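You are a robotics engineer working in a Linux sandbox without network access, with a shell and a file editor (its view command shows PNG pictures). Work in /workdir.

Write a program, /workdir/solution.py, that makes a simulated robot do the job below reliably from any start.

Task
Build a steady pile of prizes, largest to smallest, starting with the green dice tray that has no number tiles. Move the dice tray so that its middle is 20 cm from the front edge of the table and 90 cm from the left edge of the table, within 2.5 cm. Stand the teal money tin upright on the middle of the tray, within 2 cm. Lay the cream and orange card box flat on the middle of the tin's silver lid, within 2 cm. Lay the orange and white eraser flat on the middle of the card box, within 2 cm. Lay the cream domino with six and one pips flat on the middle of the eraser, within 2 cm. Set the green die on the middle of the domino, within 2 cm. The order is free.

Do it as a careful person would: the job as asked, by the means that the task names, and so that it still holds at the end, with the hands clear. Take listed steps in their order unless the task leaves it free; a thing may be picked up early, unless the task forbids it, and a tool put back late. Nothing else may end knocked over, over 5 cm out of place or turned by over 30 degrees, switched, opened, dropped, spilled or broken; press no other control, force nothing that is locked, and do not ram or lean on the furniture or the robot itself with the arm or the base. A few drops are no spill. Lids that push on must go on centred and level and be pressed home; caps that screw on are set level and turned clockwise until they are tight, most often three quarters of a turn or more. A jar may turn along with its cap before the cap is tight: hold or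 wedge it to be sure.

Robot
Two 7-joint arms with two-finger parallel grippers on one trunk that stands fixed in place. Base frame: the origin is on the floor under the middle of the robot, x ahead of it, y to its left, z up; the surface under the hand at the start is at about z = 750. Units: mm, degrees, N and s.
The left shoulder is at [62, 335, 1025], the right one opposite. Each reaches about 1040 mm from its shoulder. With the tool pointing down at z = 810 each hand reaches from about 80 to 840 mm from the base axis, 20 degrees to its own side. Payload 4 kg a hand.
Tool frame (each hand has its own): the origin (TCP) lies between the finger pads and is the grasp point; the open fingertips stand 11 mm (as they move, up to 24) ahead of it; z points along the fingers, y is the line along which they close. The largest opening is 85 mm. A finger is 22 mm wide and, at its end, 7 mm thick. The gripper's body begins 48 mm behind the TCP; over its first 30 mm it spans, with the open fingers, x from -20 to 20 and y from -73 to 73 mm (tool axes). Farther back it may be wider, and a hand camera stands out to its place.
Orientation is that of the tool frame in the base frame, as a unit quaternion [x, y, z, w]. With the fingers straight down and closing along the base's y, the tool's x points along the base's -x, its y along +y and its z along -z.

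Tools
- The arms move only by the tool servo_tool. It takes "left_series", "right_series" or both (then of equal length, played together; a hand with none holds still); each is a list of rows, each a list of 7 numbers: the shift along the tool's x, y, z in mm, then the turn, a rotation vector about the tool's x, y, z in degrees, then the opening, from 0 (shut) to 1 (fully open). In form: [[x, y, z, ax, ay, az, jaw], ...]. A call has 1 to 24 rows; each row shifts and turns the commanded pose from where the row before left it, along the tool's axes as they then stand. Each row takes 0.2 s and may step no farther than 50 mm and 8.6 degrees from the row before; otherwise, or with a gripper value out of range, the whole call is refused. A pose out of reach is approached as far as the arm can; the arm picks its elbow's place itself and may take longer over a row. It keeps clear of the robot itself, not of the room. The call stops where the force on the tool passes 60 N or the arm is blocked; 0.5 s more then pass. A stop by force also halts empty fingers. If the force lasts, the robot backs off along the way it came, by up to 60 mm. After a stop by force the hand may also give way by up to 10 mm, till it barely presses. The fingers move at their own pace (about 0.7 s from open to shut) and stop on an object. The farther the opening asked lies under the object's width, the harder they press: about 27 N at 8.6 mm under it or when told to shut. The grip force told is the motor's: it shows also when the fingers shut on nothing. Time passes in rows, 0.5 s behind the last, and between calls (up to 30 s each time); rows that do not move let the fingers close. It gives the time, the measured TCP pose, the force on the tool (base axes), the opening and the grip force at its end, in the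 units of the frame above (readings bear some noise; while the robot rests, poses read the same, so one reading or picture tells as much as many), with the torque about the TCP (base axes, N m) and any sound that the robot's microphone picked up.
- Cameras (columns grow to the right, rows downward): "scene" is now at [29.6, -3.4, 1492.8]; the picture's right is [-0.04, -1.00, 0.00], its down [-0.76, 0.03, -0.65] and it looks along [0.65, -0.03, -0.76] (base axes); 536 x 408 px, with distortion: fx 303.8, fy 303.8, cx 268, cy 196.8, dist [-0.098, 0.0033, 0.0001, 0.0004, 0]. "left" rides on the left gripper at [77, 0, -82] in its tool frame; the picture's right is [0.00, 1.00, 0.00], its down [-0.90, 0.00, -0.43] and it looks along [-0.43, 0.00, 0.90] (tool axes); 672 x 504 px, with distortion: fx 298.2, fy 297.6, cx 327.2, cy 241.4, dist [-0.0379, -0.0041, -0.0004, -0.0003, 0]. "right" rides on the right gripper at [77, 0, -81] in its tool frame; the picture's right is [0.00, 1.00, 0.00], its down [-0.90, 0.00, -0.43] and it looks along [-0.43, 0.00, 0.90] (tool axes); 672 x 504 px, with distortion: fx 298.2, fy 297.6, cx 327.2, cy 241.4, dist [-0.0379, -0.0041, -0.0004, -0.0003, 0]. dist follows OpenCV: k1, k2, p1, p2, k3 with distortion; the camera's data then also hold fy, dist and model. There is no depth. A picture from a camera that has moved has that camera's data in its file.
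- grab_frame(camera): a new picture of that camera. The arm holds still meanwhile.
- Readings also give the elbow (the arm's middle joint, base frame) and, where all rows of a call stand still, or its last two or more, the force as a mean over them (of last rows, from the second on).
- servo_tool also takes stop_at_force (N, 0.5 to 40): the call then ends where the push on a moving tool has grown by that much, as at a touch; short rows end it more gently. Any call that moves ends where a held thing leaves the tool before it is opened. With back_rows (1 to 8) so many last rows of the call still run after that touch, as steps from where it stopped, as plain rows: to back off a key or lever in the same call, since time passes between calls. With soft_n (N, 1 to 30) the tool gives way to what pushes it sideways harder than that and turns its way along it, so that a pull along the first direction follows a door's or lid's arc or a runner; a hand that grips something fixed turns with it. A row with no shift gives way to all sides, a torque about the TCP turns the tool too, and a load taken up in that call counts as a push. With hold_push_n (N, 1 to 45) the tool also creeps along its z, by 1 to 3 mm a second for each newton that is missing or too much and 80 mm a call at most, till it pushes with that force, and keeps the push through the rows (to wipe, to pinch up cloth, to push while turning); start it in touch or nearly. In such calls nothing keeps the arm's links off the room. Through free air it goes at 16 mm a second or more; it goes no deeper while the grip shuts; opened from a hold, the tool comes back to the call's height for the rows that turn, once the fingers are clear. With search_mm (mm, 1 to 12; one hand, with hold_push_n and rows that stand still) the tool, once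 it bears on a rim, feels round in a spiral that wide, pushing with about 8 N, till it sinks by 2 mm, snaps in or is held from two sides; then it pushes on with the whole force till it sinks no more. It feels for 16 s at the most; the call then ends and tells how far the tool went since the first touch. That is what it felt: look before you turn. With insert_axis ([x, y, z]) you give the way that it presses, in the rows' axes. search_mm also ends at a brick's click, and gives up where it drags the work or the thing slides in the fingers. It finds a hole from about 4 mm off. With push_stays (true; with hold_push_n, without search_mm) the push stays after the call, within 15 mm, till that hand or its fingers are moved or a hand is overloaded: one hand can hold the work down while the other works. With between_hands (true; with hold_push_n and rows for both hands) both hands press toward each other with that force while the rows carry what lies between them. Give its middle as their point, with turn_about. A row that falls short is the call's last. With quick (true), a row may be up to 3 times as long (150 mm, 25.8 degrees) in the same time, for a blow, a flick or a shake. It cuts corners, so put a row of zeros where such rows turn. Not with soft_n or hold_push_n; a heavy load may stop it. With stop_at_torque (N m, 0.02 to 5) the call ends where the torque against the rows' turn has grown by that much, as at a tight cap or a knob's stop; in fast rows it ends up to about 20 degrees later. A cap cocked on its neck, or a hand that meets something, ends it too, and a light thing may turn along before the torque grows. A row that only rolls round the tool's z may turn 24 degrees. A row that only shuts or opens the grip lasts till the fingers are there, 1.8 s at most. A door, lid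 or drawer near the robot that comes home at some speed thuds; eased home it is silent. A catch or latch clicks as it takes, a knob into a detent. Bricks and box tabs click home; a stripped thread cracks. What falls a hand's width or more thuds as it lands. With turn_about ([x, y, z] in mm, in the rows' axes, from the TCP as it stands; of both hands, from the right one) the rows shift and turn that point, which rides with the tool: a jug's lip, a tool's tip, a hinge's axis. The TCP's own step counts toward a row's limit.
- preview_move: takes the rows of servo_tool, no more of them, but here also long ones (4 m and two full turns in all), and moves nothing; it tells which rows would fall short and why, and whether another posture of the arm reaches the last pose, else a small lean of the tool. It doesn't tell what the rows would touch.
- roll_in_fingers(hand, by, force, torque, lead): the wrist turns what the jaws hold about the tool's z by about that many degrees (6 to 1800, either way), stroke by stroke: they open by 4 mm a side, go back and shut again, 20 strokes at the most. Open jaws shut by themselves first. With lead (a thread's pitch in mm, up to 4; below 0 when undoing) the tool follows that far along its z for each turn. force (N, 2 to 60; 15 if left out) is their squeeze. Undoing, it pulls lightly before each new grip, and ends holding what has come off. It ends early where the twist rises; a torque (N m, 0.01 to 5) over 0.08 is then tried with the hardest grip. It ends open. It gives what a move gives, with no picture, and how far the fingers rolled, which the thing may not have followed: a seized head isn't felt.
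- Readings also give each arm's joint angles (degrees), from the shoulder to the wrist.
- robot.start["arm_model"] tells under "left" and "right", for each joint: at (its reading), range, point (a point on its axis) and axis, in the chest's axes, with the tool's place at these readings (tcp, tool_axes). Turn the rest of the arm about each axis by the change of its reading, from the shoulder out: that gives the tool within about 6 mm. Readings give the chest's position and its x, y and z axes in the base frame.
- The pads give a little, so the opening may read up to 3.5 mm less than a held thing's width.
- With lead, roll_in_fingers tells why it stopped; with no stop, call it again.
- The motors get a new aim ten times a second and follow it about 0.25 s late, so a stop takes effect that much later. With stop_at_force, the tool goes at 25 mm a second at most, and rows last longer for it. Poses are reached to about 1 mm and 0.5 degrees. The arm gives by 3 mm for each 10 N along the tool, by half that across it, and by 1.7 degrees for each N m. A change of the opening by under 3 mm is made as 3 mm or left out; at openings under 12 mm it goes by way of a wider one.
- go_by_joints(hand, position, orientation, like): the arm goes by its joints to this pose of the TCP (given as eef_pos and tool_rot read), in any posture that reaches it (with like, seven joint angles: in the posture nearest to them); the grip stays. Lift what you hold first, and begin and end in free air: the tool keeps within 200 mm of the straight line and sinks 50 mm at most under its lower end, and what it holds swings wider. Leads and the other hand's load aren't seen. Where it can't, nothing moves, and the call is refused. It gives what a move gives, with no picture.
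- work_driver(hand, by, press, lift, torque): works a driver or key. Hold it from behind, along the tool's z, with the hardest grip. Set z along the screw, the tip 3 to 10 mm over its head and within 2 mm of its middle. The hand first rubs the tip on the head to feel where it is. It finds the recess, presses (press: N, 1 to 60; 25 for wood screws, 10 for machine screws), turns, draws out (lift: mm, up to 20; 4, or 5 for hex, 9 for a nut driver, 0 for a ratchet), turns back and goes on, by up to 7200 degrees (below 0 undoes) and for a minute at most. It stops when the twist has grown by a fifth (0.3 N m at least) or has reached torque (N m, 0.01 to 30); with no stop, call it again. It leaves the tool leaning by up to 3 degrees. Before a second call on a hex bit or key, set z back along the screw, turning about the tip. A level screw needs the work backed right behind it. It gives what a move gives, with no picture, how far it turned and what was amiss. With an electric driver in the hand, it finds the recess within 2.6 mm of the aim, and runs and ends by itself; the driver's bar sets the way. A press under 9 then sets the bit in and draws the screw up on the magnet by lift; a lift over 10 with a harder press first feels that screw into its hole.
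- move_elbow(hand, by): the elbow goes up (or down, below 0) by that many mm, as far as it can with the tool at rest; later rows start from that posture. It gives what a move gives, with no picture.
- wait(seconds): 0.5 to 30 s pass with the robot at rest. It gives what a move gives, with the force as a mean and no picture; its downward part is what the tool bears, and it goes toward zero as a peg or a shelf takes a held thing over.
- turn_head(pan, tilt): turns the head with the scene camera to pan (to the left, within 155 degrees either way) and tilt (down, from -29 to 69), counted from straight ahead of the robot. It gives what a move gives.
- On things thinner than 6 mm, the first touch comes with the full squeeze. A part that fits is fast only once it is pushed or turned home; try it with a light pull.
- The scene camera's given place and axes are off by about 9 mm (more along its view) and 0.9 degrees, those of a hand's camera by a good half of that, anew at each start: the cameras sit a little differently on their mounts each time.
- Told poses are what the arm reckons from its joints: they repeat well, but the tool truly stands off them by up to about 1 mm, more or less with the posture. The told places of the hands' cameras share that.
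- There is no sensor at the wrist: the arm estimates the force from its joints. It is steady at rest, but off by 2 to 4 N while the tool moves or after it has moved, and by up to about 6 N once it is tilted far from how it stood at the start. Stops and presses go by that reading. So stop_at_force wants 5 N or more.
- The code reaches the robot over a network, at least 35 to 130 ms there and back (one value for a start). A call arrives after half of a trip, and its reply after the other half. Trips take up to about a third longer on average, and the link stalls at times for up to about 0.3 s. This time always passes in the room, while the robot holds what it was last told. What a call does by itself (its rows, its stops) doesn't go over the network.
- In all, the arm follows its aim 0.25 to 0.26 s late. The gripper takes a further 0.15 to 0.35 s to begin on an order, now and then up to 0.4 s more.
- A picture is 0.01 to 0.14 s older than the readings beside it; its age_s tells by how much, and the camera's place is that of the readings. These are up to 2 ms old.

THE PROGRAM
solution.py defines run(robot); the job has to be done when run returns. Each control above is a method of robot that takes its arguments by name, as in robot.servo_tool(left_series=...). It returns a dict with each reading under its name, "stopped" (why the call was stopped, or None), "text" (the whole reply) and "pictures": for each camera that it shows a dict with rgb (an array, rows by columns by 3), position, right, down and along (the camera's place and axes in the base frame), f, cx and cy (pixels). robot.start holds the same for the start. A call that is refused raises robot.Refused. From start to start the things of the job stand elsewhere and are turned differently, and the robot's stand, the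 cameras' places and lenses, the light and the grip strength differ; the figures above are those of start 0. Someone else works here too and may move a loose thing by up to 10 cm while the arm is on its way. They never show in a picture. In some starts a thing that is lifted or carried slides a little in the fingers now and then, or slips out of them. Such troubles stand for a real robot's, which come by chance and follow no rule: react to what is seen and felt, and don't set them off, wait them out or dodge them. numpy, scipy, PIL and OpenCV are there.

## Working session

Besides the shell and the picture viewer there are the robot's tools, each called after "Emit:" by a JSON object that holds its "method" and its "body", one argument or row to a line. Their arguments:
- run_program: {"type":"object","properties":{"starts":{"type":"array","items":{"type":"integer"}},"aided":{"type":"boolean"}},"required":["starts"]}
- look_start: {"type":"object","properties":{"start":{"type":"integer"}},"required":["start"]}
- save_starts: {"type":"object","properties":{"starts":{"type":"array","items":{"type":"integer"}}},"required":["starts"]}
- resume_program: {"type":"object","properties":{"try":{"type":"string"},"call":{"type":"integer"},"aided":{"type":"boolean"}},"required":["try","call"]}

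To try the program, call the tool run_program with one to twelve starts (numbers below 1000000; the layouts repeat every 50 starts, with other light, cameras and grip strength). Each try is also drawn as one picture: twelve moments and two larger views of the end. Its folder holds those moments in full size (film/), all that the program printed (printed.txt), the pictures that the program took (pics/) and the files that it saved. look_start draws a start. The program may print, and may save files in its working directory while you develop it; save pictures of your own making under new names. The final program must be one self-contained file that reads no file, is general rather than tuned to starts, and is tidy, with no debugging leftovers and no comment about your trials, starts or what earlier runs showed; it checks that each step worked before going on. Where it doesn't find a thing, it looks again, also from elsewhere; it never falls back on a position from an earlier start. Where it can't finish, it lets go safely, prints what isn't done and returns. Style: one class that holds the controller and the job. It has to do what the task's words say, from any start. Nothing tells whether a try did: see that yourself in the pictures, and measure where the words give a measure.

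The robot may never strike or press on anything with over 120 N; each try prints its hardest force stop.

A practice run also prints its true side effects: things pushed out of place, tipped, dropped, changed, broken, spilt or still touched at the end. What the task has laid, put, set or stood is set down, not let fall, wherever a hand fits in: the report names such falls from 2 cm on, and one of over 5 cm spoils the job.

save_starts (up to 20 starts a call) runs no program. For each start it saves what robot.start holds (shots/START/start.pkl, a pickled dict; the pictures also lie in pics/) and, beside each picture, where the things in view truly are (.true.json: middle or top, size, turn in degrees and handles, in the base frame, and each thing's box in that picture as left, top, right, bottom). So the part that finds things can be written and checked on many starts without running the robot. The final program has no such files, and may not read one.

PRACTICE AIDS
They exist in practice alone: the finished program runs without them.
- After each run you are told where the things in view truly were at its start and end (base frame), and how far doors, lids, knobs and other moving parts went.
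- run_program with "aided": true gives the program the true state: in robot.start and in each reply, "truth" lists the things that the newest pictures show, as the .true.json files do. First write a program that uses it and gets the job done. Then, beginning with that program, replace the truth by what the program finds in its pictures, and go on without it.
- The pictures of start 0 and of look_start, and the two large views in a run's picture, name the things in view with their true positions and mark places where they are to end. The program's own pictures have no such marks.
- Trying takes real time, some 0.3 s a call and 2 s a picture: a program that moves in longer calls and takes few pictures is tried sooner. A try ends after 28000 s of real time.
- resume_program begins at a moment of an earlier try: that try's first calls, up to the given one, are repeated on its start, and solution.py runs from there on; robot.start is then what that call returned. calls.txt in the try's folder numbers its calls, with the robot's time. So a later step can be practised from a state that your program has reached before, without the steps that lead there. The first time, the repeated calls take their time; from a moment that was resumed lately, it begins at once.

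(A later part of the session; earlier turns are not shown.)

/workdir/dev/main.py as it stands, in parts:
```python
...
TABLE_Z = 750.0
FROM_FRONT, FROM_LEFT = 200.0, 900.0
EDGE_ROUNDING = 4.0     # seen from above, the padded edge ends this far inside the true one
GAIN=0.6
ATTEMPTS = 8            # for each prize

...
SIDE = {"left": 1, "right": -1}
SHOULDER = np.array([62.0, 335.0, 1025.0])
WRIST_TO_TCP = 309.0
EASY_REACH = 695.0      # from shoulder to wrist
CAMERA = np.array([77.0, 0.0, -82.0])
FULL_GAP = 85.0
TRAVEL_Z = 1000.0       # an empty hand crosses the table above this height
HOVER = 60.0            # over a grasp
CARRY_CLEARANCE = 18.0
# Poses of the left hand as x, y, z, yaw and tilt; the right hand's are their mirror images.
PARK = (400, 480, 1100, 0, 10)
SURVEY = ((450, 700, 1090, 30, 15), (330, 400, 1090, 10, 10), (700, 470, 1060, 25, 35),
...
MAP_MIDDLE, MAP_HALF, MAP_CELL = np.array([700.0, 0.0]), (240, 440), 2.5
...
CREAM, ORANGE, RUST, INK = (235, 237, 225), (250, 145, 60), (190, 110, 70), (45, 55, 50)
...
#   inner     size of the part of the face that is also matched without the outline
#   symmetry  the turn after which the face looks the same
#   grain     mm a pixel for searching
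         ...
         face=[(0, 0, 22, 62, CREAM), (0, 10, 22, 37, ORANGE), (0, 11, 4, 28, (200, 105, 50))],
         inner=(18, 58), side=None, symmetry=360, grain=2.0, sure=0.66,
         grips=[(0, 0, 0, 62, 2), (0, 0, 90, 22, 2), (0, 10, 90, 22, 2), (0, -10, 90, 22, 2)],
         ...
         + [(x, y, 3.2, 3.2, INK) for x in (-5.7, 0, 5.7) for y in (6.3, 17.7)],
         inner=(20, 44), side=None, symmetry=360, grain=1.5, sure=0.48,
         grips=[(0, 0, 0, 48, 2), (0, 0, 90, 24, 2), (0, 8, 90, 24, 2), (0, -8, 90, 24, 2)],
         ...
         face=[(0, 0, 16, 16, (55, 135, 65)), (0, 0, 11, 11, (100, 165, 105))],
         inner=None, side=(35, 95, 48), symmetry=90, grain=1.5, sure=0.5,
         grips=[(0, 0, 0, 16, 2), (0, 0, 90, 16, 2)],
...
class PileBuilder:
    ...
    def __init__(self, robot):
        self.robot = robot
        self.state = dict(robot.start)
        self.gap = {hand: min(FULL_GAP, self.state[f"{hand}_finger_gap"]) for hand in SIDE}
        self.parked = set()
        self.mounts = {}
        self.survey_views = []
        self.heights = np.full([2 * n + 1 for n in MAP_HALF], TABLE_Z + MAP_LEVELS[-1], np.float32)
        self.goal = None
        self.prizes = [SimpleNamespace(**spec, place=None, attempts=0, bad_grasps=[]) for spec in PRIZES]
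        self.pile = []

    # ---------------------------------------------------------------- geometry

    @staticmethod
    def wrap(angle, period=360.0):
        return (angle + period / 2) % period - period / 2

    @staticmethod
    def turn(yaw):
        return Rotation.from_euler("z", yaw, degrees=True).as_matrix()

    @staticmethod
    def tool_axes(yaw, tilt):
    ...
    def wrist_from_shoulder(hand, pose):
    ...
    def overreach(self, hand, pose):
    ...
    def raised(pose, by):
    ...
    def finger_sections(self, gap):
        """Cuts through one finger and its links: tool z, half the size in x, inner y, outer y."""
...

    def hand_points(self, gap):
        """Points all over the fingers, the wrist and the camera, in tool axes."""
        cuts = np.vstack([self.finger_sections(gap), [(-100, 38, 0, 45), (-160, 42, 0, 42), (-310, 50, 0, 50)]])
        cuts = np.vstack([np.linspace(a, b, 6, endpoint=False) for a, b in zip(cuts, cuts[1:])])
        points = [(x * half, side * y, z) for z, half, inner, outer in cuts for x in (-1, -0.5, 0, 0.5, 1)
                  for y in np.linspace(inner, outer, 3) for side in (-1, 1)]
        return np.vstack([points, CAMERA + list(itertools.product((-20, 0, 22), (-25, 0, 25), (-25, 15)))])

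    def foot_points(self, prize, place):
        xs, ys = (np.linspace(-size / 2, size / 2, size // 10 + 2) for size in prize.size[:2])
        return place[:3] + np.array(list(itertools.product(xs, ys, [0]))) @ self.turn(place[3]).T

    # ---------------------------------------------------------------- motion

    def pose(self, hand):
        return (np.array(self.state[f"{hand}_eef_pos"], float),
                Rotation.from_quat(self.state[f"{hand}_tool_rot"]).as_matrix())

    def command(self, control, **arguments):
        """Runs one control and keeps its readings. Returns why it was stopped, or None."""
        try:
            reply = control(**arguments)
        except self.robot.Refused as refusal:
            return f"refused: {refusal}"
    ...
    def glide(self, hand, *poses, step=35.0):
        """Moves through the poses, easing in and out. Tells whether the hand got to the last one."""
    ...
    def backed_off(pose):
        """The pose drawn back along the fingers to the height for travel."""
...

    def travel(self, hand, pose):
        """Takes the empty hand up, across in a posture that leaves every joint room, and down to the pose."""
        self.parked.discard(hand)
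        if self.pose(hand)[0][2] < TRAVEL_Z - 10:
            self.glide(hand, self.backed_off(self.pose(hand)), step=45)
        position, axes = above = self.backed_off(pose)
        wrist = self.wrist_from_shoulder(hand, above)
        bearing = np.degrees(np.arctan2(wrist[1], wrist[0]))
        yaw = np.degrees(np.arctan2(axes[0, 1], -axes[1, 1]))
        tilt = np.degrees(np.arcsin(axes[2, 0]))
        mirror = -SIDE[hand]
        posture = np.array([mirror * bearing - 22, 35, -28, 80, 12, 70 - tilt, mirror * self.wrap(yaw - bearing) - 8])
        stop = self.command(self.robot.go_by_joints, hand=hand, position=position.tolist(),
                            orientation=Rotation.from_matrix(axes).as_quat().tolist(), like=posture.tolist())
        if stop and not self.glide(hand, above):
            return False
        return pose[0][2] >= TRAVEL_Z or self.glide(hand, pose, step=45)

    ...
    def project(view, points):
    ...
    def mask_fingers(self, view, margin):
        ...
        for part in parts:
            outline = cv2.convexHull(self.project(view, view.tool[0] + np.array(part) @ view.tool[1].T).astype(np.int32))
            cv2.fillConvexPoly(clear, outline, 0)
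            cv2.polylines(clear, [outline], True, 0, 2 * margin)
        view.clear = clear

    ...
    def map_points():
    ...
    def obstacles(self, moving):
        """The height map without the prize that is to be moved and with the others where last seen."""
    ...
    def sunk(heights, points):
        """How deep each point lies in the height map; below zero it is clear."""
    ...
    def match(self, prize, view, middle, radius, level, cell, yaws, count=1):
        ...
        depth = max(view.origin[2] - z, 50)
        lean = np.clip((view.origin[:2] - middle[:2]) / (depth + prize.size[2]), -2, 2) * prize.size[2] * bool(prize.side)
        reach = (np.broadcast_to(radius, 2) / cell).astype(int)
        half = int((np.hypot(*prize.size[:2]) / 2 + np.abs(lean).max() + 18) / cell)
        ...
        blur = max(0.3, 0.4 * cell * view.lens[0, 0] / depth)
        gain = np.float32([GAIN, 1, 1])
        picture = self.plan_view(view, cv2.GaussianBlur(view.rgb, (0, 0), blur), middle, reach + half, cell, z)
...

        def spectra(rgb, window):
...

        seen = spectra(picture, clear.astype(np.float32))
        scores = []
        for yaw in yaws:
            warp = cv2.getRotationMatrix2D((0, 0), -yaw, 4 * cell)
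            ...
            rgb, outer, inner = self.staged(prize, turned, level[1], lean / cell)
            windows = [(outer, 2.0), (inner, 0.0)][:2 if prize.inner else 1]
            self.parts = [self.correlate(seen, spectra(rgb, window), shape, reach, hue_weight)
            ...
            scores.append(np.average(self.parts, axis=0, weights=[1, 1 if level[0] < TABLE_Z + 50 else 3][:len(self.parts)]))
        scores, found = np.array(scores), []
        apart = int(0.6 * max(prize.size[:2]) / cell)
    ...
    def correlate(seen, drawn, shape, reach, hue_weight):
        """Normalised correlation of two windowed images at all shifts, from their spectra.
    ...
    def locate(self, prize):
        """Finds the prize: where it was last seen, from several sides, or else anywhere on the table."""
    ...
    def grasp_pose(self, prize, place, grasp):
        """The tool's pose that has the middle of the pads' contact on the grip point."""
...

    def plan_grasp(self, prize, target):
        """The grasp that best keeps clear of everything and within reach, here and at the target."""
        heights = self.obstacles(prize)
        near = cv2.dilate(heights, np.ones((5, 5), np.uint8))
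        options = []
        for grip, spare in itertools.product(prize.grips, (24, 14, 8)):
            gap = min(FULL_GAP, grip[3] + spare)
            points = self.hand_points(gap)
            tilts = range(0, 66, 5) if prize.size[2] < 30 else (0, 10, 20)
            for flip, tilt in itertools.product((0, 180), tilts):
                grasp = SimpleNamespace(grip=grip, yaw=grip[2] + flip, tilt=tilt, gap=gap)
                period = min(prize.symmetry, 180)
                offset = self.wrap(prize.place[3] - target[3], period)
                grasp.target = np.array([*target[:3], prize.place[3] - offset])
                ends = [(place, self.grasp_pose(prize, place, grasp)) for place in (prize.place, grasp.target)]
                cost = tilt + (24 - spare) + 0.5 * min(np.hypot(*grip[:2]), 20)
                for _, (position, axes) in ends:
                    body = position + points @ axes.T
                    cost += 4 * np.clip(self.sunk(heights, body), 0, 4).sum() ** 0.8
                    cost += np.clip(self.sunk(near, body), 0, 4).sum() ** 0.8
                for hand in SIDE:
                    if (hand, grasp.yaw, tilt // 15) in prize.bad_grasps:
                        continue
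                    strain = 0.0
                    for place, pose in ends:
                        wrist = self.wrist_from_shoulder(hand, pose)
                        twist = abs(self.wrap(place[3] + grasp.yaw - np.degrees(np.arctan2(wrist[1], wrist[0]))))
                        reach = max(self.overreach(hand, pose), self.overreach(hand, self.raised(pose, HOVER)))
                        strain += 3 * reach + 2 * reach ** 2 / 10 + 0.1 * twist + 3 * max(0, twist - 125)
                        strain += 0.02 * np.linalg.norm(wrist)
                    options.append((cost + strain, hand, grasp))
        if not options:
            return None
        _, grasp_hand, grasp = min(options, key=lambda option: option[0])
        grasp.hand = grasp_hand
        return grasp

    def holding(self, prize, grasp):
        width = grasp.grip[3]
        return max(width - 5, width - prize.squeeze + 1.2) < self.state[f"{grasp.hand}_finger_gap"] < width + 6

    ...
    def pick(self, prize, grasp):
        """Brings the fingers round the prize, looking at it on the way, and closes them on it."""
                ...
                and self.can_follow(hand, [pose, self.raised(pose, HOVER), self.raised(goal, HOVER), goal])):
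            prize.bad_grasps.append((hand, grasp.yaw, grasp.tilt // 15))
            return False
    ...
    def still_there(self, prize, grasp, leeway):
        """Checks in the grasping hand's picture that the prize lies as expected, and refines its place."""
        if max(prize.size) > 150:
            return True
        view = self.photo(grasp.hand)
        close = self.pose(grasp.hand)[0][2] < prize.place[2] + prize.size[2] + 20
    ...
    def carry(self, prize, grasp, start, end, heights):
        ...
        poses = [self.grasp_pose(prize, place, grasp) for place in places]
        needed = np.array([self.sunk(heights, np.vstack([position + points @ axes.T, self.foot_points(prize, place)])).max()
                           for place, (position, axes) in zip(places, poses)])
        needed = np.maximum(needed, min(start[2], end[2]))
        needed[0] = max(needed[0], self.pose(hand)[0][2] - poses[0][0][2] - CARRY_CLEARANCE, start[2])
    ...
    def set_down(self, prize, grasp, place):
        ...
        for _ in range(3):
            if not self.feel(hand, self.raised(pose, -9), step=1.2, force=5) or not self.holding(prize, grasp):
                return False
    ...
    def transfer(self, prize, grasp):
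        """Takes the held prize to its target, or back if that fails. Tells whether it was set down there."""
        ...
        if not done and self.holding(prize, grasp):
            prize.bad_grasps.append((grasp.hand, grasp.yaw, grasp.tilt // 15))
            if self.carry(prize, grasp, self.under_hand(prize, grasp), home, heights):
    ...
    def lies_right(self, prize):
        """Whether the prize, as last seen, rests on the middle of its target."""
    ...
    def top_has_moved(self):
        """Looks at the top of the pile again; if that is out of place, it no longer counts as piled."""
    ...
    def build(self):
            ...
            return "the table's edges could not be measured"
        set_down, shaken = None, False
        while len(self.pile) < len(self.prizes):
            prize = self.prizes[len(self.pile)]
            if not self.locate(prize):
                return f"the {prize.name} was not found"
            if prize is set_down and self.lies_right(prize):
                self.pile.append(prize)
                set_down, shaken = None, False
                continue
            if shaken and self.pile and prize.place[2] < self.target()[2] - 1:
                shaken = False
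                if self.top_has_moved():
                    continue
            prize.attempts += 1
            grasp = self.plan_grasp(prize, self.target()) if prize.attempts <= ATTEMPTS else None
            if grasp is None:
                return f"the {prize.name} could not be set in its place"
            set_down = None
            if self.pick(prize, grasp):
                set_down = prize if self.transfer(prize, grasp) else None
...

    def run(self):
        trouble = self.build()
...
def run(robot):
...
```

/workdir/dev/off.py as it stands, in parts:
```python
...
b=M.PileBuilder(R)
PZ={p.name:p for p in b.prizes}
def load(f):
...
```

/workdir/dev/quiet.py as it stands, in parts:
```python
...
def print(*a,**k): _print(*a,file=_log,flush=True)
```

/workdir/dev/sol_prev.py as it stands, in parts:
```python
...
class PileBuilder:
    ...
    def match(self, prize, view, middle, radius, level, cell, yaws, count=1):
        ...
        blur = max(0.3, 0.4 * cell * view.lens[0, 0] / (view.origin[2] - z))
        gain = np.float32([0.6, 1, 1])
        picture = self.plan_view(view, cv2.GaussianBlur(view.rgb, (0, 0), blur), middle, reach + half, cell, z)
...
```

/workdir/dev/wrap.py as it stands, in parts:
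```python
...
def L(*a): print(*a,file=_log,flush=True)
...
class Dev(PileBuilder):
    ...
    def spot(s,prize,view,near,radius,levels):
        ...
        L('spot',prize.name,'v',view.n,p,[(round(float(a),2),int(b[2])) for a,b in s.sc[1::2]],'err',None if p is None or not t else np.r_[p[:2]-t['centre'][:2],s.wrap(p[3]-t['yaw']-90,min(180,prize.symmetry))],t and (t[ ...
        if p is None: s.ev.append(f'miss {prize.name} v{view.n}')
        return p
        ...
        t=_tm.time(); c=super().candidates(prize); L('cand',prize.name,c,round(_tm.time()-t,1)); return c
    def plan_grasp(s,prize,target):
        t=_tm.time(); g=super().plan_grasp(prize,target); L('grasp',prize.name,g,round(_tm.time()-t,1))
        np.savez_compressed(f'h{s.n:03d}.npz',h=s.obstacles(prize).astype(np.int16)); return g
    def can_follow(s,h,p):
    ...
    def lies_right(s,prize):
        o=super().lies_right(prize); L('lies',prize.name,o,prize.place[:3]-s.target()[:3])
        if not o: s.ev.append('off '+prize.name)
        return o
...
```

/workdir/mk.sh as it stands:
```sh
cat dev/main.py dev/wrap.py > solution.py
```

```bash
cd /workdir && python3 - <<'E'
s=open('dev/main.py').read()
def rep(a,b,n=1):
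    global s
    assert s.count(a)>=1,a
    s=s.replace(a,b)
def between(a,b,new):
    global s
    i=s.index(a); j=s.index(b,i); s=s[:i]+new+s[j:]
rep("gain = np.float32([GAIN, 1, 1])","gain = np.float32([0.6, 1, 1])"); rep("GAIN=0.6\n","")
between("            windows = [(outer, 2.0)","        scores, found =",'''            score = self.correlate(seen, spectra(rgb, outer), shape, reach, hue_weight=2.0)
            if prize.inner:
                score += inner_share * (self.correlate(seen, spectra(rgb, inner), shape, reach, hue_weight=0.0) - score)
            scores.append(score)
''')
rep('''        scores = []
        for yaw in yaws:''','''        inner_share = 0.75 if level[1] == CREAM else 0.5    # outlines hardly show on the pale prizes
        scores = []
        for yaw in yaws:''')
rep('''        lean = np.clip((view.origin[:2] - middle[:2]) / (depth + prize.size[2]), -2, 2) * prize.size[2] * bool(prize.side)
''','''        slant = np.clip((view.origin[:2] - middle[:2]) / (depth + prize.size[2]), -2, 2)
        lean = slant * (prize.size[2] if prize.side else 0)
''')
rep("symmetry=90, grain=1.5, sure=0.5,","symmetry=90, grain=1.5, sure=0.42,")
rep("inner=(18, 58), side=None,","inner=(18, 58), side=(170, 140, 110),")
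rep("inner=(20, 44), side=None, symmetry=360, grain=1.5, sure=0.48","inner=(20, 44), side=(170, 170, 160), symmetry=360, grain=1.5, sure=0.52")
rep("#   symmetry  the turn","#   side      colour of the side walls, where they are matched too\n#   symmetry  the turn")
rep('''FULL_GAP = 85.0
''','''# The parts behind the fingers as boxes in tool axes, each as its spans in x, y and z.
HAND_PARTS = (((-20, 20), (-66, 66), (-100, -78)), ((-38, 38), (-38, 38), (-150, -102)),
              ((-55, -30), (-20, 20), (-124, -83)), ((66, 103), (-20, 20), (-120, -82)),
              ((38, 86), (-46, 46), (-168, -143)))
FULL_GAP = 85.0
''')
rep('''CARRY_CLEARANCE = 18.0
''','''CARRY_CLEARANCE = 18.0
EASY_TILT = 40          # at the pile; a prize that needs much more is first brought nearer
''')
between("    def hand_points(","    def foot_points(",'''    def hand_points(self, gap):
        """Points all over the fingers and the hand, in tool axes."""
        cuts = self.finger_sections(gap)
        cuts = np.vstack([np.linspace(a, b, 6, endpoint=False) for a, b in zip(cuts, cuts[1:])])
        points = [(x * half, side * y, z) for z, half, inner, outer in cuts for x in (-1, -0.5, 0, 0.5, 1)
                  for y in np.linspace(inner, outer, 3) for side in (-1, 1)]
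        for part in HAND_PARTS:
            points += itertools.product(*(np.linspace(a, b, (b - a) // 20 + 2) for a, b in part))
        return np.array(points)

    def body_points(self, hand, pose, hand_points):
        """The hand's points at this pose, and points under the wrist and the forearm."""
        position, axes = pose
        wrist = position - WRIST_TO_TCP * axes[:, 2]
        to_elbow = [0, 0, 150] - self.wrist_from_shoulder(hand, pose)
        spine = np.vstack([np.linspace(position - 170 * axes[:, 2], wrist, 7),
                           wrist + np.outer(range(25, 226, 25), to_elbow / np.linalg.norm(to_elbow))])
        radii = np.interp(np.linalg.norm(spine - wrist, axis=1), [0, 70], [64, 44])
        rays = np.array([ray for ray in itertools.product((-1, 0, 1), (-1, 0, 1), (-1, 0)) if any(ray)])
        arm = spine[:, None] + radii[:, None, None] * rays / np.linalg.norm(rays, axis=1, keepdims=True)
        return np.vstack([position + hand_points @ axes.T, arm.reshape(-1, 3)])

''')
between("    @staticmethod\n    def backed_off(","    def travel(",'''    def backed_off(self, hand, pose):
        """The pose drawn back along the fingers to the height for travel, and inward if that is too far."""
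        position, axes = pose
        back = -axes[:, 2] + [0, 0, 0.2]
        position = position + back * max(0.0, TRAVEL_Z - position[2]) / back[2]
        wrist = self.wrist_from_shoulder(hand, (position, axes))
        return position - wrist * [1, 1, 0] * max(0.0, 1 - (EASY_REACH + 10) / np.linalg.norm(wrist)), axes

''')
rep("self.backed_off(self.pose(hand))","self.backed_off(hand, self.pose(hand))"); rep("self.backed_off(pose)","self.backed_off(hand, pose)")
rep("        return pose[0][2] >= TRAVEL_Z or self.glide(hand, pose, step=45)","        return np.allclose(position, pose[0]) or self.glide(hand, pose, step=45)")
rep('''            outline = cv2.convexHull(self.project(view, view.tool[0] + np.array(part) @ view.tool[1].T).astype(np.int32))
''','''            corners = self.project(view, view.tool[0] + np.array(part) @ view.tool[1].T)
            outline = cv2.convexHull(corners.astype(np.int32))
''')
between("    def plan_grasp(","    def holding(",'''    def plan_grasp(self, prize, target):
        """The grasp that best keeps clear of everything and within reach, here and at the target."""
        heights = self.obstacles(prize)
        near = cv2.dilate(heights, np.ones((5, 5), np.uint8))
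        offset = self.wrap(prize.place[3] - target[3], min(prize.symmetry, 180))
        target = np.array([*target[:3], prize.place[3] - offset])
        tilts = range(0, 66, 5) if prize.size[2] < 30 else (0, 10, 20)
        options = []
        for grip, spare in itertools.product(prize.grips, (24, 14, 8)):
            gap = min(FULL_GAP, grip[3] + spare)
            points = self.hand_points(gap)
            for hand, flip, tilt in itertools.product(SIDE, (0, 180), tilts):
                grasp = SimpleNamespace(hand=hand, grip=grip, yaw=grip[2] + flip, tilt=tilt, gap=gap,
                                        source=prize.place, target=target)
                grasp.cost = tilt + (24 - spare) + 0.5 * min(np.hypot(*grip[:2]), 20)
                grasp.cost += 5 * max(0, tilt - EASY_TILT) * (target[2] > TABLE_Z)
                grasp.cost += 100 * sum(self.alike(grasp, failed) for failed in prize.failed_grasps)
                for place in (prize.place, target):
                    pose = self.grasp_pose(prize, place, grasp)
                    body = self.body_points(hand, pose, points)
                    grasp.cost += 4 * np.clip(self.sunk(heights, body), 0, 4).sum() ** 0.8
                    grasp.cost += np.clip(self.sunk(near, body), 0, 4).sum() ** 0.8
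                    grasp.cost += self.strain(hand, pose, place[3] + grasp.yaw)
                options.append(grasp)
        return min(options, key=lambda option: option.cost)

    def strain(self, hand, pose, yaw):
        """A cost for how far the arm must stretch and twist its wrist."""
        wrist = self.wrist_from_shoulder(hand, pose)
        twist = abs(self.wrap(yaw - np.degrees(np.arctan2(wrist[1], wrist[0]))))
        reach = max(self.overreach(hand, pose), self.overreach(hand, self.raised(pose, HOVER)))
        return 3 * reach + 0.2 * reach ** 2 + 0.1 * twist + 3 * max(0, twist - 125) + 0.02 * np.linalg.norm(wrist)

    def alike(self, one, other):
        return (one.hand == other.hand and abs(one.tilt - other.tilt) < 10
                and abs(self.wrap(one.source[3] + one.yaw - other.source[3] - other.yaw)) < 20
                and np.linalg.norm(one.source[:3] - other.source[:3]) < 30)

    def waypoint(self, prize):
        """A roomy spot on the table within easy reach, where the prize can be taken afresh, or None."""
        points = self.map_points()
        bare = (self.obstacles(prize) <= TABLE_Z) & (points[..., 0] > self.goal[0] - FROM_FRONT + 30)
        room = cv2.distanceTransform(bare.astype(np.uint8), cv2.DIST_L2, 3) * MAP_CELL
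        room -= np.hypot(*prize.size[:2]) / 2
        reach = np.hypot(points[..., 0] - SHOULDER[0], np.abs(points[..., 1]) - SHOULDER[1])
        merit = (np.minimum(room, 80) - 0.5 * np.maximum(np.abs(reach - 600) - 80, 0)
                 - 0.1 * np.linalg.norm(points - prize.place[:2], axis=2))
        best = np.unravel_index(np.where(room > 25, merit, -np.inf).argmax(), room.shape)
        return np.array([*points[best], TABLE_Z, self.target()[3]]) if room[best] > 25 else None

    def plan_move(self, prize):
        """The grasp for going straight to the target or, where that is awkward, to a waypoint."""
        direct = self.plan_grasp(prize, self.target())
        waypoint = self.waypoint(prize)
        if waypoint is None or np.linalg.norm(waypoint[:2] - prize.place[:2]) < 30:
            return direct
        detour = self.plan_grasp(prize, waypoint)
        return detour if detour.cost + 45 < direct.cost else direct

''')
rep("prize.bad_grasps.append((hand, grasp.yaw, grasp.tilt // 15))","prize.failed_grasps.append(grasp)")
rep("prize.bad_grasps.append((grasp.hand, grasp.yaw, grasp.tilt // 15))","prize.failed_grasps.append(grasp)")
rep("SimpleNamespace(**spec, place=None, attempts=0, bad_grasps=[])","SimpleNamespace(**spec, place=None, laid=False, attempts=0, failed_grasps=[])\n                      ")
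rep("\n                       for spec","\n                       for spec")
rep('''        if max(prize.size) > 150:
            return True
''','')
between("        needed = np.array([self.sunk(heights, np.vstack","        needed = np.maximum(needed, min",'''        needed = np.array([max(self.sunk(heights, self.body_points(hand, pose, points)).max(),
                               self.sunk(heights, self.foot_points(prize, place)).max())
                           for place, pose in zip(places, poses)])
''')
rep("self.raised(pose, -9)","self.raised(pose, -6)")
between("        set_down, shaken = None, False\n        while","    def run(self)",'''        while len(self.pile) < len(self.prizes):
            prize = self.prizes[len(self.pile)]
            if not self.locate(prize):
                return f"the {prize.name} was not found"
            if prize.laid and self.lies_right(prize):
                self.pile.append(prize)
                continue
            if prize.attempts and self.pile and prize.place[2] < self.target()[2] - 1 and self.top_has_moved():
                continue
            if prize.attempts == ATTEMPTS:
                return f"the {prize.name} could not be set in its place"
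            prize.attempts += 1
            grasp = self.plan_move(prize)
            if self.pick(prize, grasp):
                prize.laid = self.transfer(prize, grasp)
        return None

''')
rep("ATTEMPTS = 8 ","ATTEMPTS = 10")
open('dev/main.py','w').write(s)
E
grep -n "attempts=0" -A2 dev/main.py; awk 'length>120{print FILENAME": "FNR}' dev/main.py; sed -n '/def carry/,/def set_down/p' dev/main.py
```

```text
113:        self.prizes = [SimpleNamespace(**spec, place=None, laid=False, attempts=0, failed_grasps=[])
114-                       for spec in PRIZES]
115-        self.pile = []
    def carry(self, prize, grasp, start, end, heights):
        """Carries the held prize from one place to just over another, no higher than the way needs."""
        hand = grasp.hand
        heights = cv2.dilate(heights, np.ones((13, 13), np.uint8))
        distance = np.linalg.norm(end[:2] - start[:2])
        places = np.linspace(start, end, int(distance / 10) + 2)
        places[:, 2] = 0
        points = self.hand_points(grasp.grip[3])
        poses = [self.grasp_pose(prize, place, grasp) for place in places]
        needed = np.array([max(self.sunk(heights, self.body_points(hand, pose, points)).max(),
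                               self.sunk(heights, self.foot_points(prize, place)).max())
                           for place, pose in zip(places, poses)])
        needed = np.maximum(needed, min(start[2], end[2]))
        needed[0] = max(needed[0], self.pose(hand)[0][2] - poses[0][0][2] - CARRY_CLEARANCE, start[2])
        needed[-1] = max(needed[-1], end[2])
        along = np.linspace(0, distance, len(places))
        ramped = (needed - 2 * np.abs(along[:, None] - along)).max(axis=1)
        arch = np.minimum(np.maximum.accumulate(ramped), np.maximum.accumulate(ramped[::-1])[::-1])
        path = [self.raised(pose, z + CARRY_CLEARANCE) for pose, z in zip(poses, arch)]
        return (self.glide(hand, path[0], step=12) and self.holding(prize, grasp)
                and self.glide(hand, *path[1:], step=28) and self.holding(prize, grasp))

    def set_down(self, prize, grasp, place):
```

```bash
cd /workdir && cat > t13.py <<'E'
import sys,time; sys.path.insert(0,'dev')
from off import *
def plan(run,h,name,place,tgt):
    b.heights=np.load(f'runs/{run}/h{h:03d}.npz')['h'].astype(np.float32)
    for p in b.prizes: p.place=None
    p=PZ[name]; p.place=np.array(place,float); b.goal=np.array([tgt[0],tgt[1],750,0.]); b.target=lambda:np.array(tgt,float)
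    t=time.time(); d=b.plan_grasp(p,b.target()); t=time.time()-t; g=b.plan_move(p)
    f=lambda g:f'{g.hand} yaw {g.yaw} w {g.grip[3]} tilt {g.tilt} gap {g.gap} cost {g.cost:.0f} -> {g.target}'
    print(name,p.place,f(d),'|',f(g) if g.target[2]==750 else '',round(t,1))
plan('010_start22',38,'green die',[945,-65,750,80],[615,0,886,0])
for y in (-100,-50,0,50): plan('010_start22',38,'domino',[1000,y-150,750,0],[615,0,878,0])
plan('010_start22',33,'domino',[766,177,750,0],[615,0,878,0])
plan('010_start3',33,'domino',[1018,117,750,-3],[564,-45,878,0])
plan('010_start16',29,'eraser',[943,153,750,-1],[515,48,866,0])
plan('010_start16',20,'card box',[872,-256,750,-1],[515,48,846,0])
plan('010_start16',15,'money tin',[417,-333,750,0],[515,48,756,0])
plan('010_start16',13,'dice tray',[541,230,750,0],[515,48,750,0])
plan('010_start16',43,'green die',[513,46,886,0],[518,48,886,0])
E
python3 t13.py
```

```text
green die [945. -65. 750.  80.] right yaw 270 w 16 tilt 55 gap 40 cost 198 -> [615.   0. 886.  90.] | right yaw 270 w 16 tilt 60 gap 40 cost 102 -> [ 730.  -207.5  750.    90. ] 0.2
domino [1000. -250.  750.    0.] right yaw 0 w 48 tilt 50 gap 72 cost 147 -> [615.   0. 878.   0.] | right yaw 0 w 48 tilt 55 gap 72 cost 79 -> [ 740.  -282.5  750.     0. ] 0.3
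domino [1000. -200.  750.    0.] right yaw 0 w 48 tilt 55 gap 72 cost 159 -> [615.   0. 878.   0.] | right yaw 0 w 48 tilt 55 gap 72 cost 80 -> [ 735.  -237.5  750.     0. ] 0.3
domino [1000. -150.  750.    0.] right yaw 0 w 48 tilt 60 gap 72 cost 189 -> [615.   0. 878.   0.] | right yaw 0 w 48 tilt 60 gap 72 cost 85 -> [ 732.5 -222.5  750.     0. ] 0.4
domino [1000. -100.  750.    0.] right yaw 0 w 48 tilt 65 gap 72 cost 235 -> [615.   0. 878.   0.] | right yaw 0 w 48 tilt 65 gap 72 cost 107 -> [ 732.5 -222.5  750.     0. ] 0.4
domino [766. 177. 750.   0.] left yaw 0 w 48 tilt 10 gap 72 cost 41 -> [615.   0. 878.   0.] |  0.4
domino [1018.  117.  750.   -3.] left yaw 0 w 48 tilt 65 gap 72 cost 285 -> [564. -45. 878.   0.] | left yaw 0 w 48 tilt 65 gap 72 cost 155 -> [725. 185. 750.   0.] 0.4
eraser [943. 153. 750.  -1.] left yaw 0 w 62 tilt 45 gap 70 cost 301 -> [515.  48. 866.   0.] | left yaw 0 w 62 tilt 55 gap 70 cost 255 -> [695. 290. 750.   0.] 0.4
card box [ 872. -256.  750.   -1.] right yaw 0 w 68 tilt 25 gap 85.0 cost 58 -> [515.  48. 846.   0.] |  0.3
money tin [ 417. -333.  750.    0.] right yaw 90 w 75 tilt 0 gap 85.0 cost 33 -> [515.  48. 756.   0.] |  0.0
dice tray [541. 230. 750.   0.] left yaw 0 w 8 tilt 0 gap 32 cost 32 -> [515.  48. 750.   0.] | left yaw 0 w 8 tilt 0 gap 32 cost 32 -> [515.  48. 750.   0.] 0.1
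green die [513.  46. 886.   0.] left yaw 0 w 16 tilt 0 gap 40 cost 29 -> [518.  48. 886.   0.] |  0.2
```

```bash
cd /workdir && python3 - <<'E'
s=open('dev/wrap.py').read()
s=s.replace("""    def plan_grasp(s,prize,target):
        t=_tm.time(); g=super().plan_grasp(prize,target); L('grasp',prize.name,g,round(_tm.time()-t,1))
""","""    def plan_move(s,prize):
        g=super().plan_move(prize); L('grasp',prize.name,g.hand,g.grip[:4],'yaw',g.yaw,'tilt',g.tilt,'gap',g.gap,'cost',round(g.cost),g.source,g.target)
        if g.target[2]==750 and s.pile: s.ev.append('via '+prize.name)
""")
s=s.replace("if not o: s.ev.append('off '+prize.name)","if not o and np.linalg.norm(prize.place[:2]-s.goal[:2])<130: s.ev.append('off '+prize.name)")
s=s.replace("if p is None: s.ev.append(f'miss {prize.name} v{view.n}')","if p is None and view.tool[0][2]>812: s.ev.append(f'miss {prize.name} v{view.n}')")
open('dev/wrap.py','w').write(s)
E
sh mk.sh; python3 -c "import ast;ast.parse(open('solution.py').read())"
```

```text
(no output)
```

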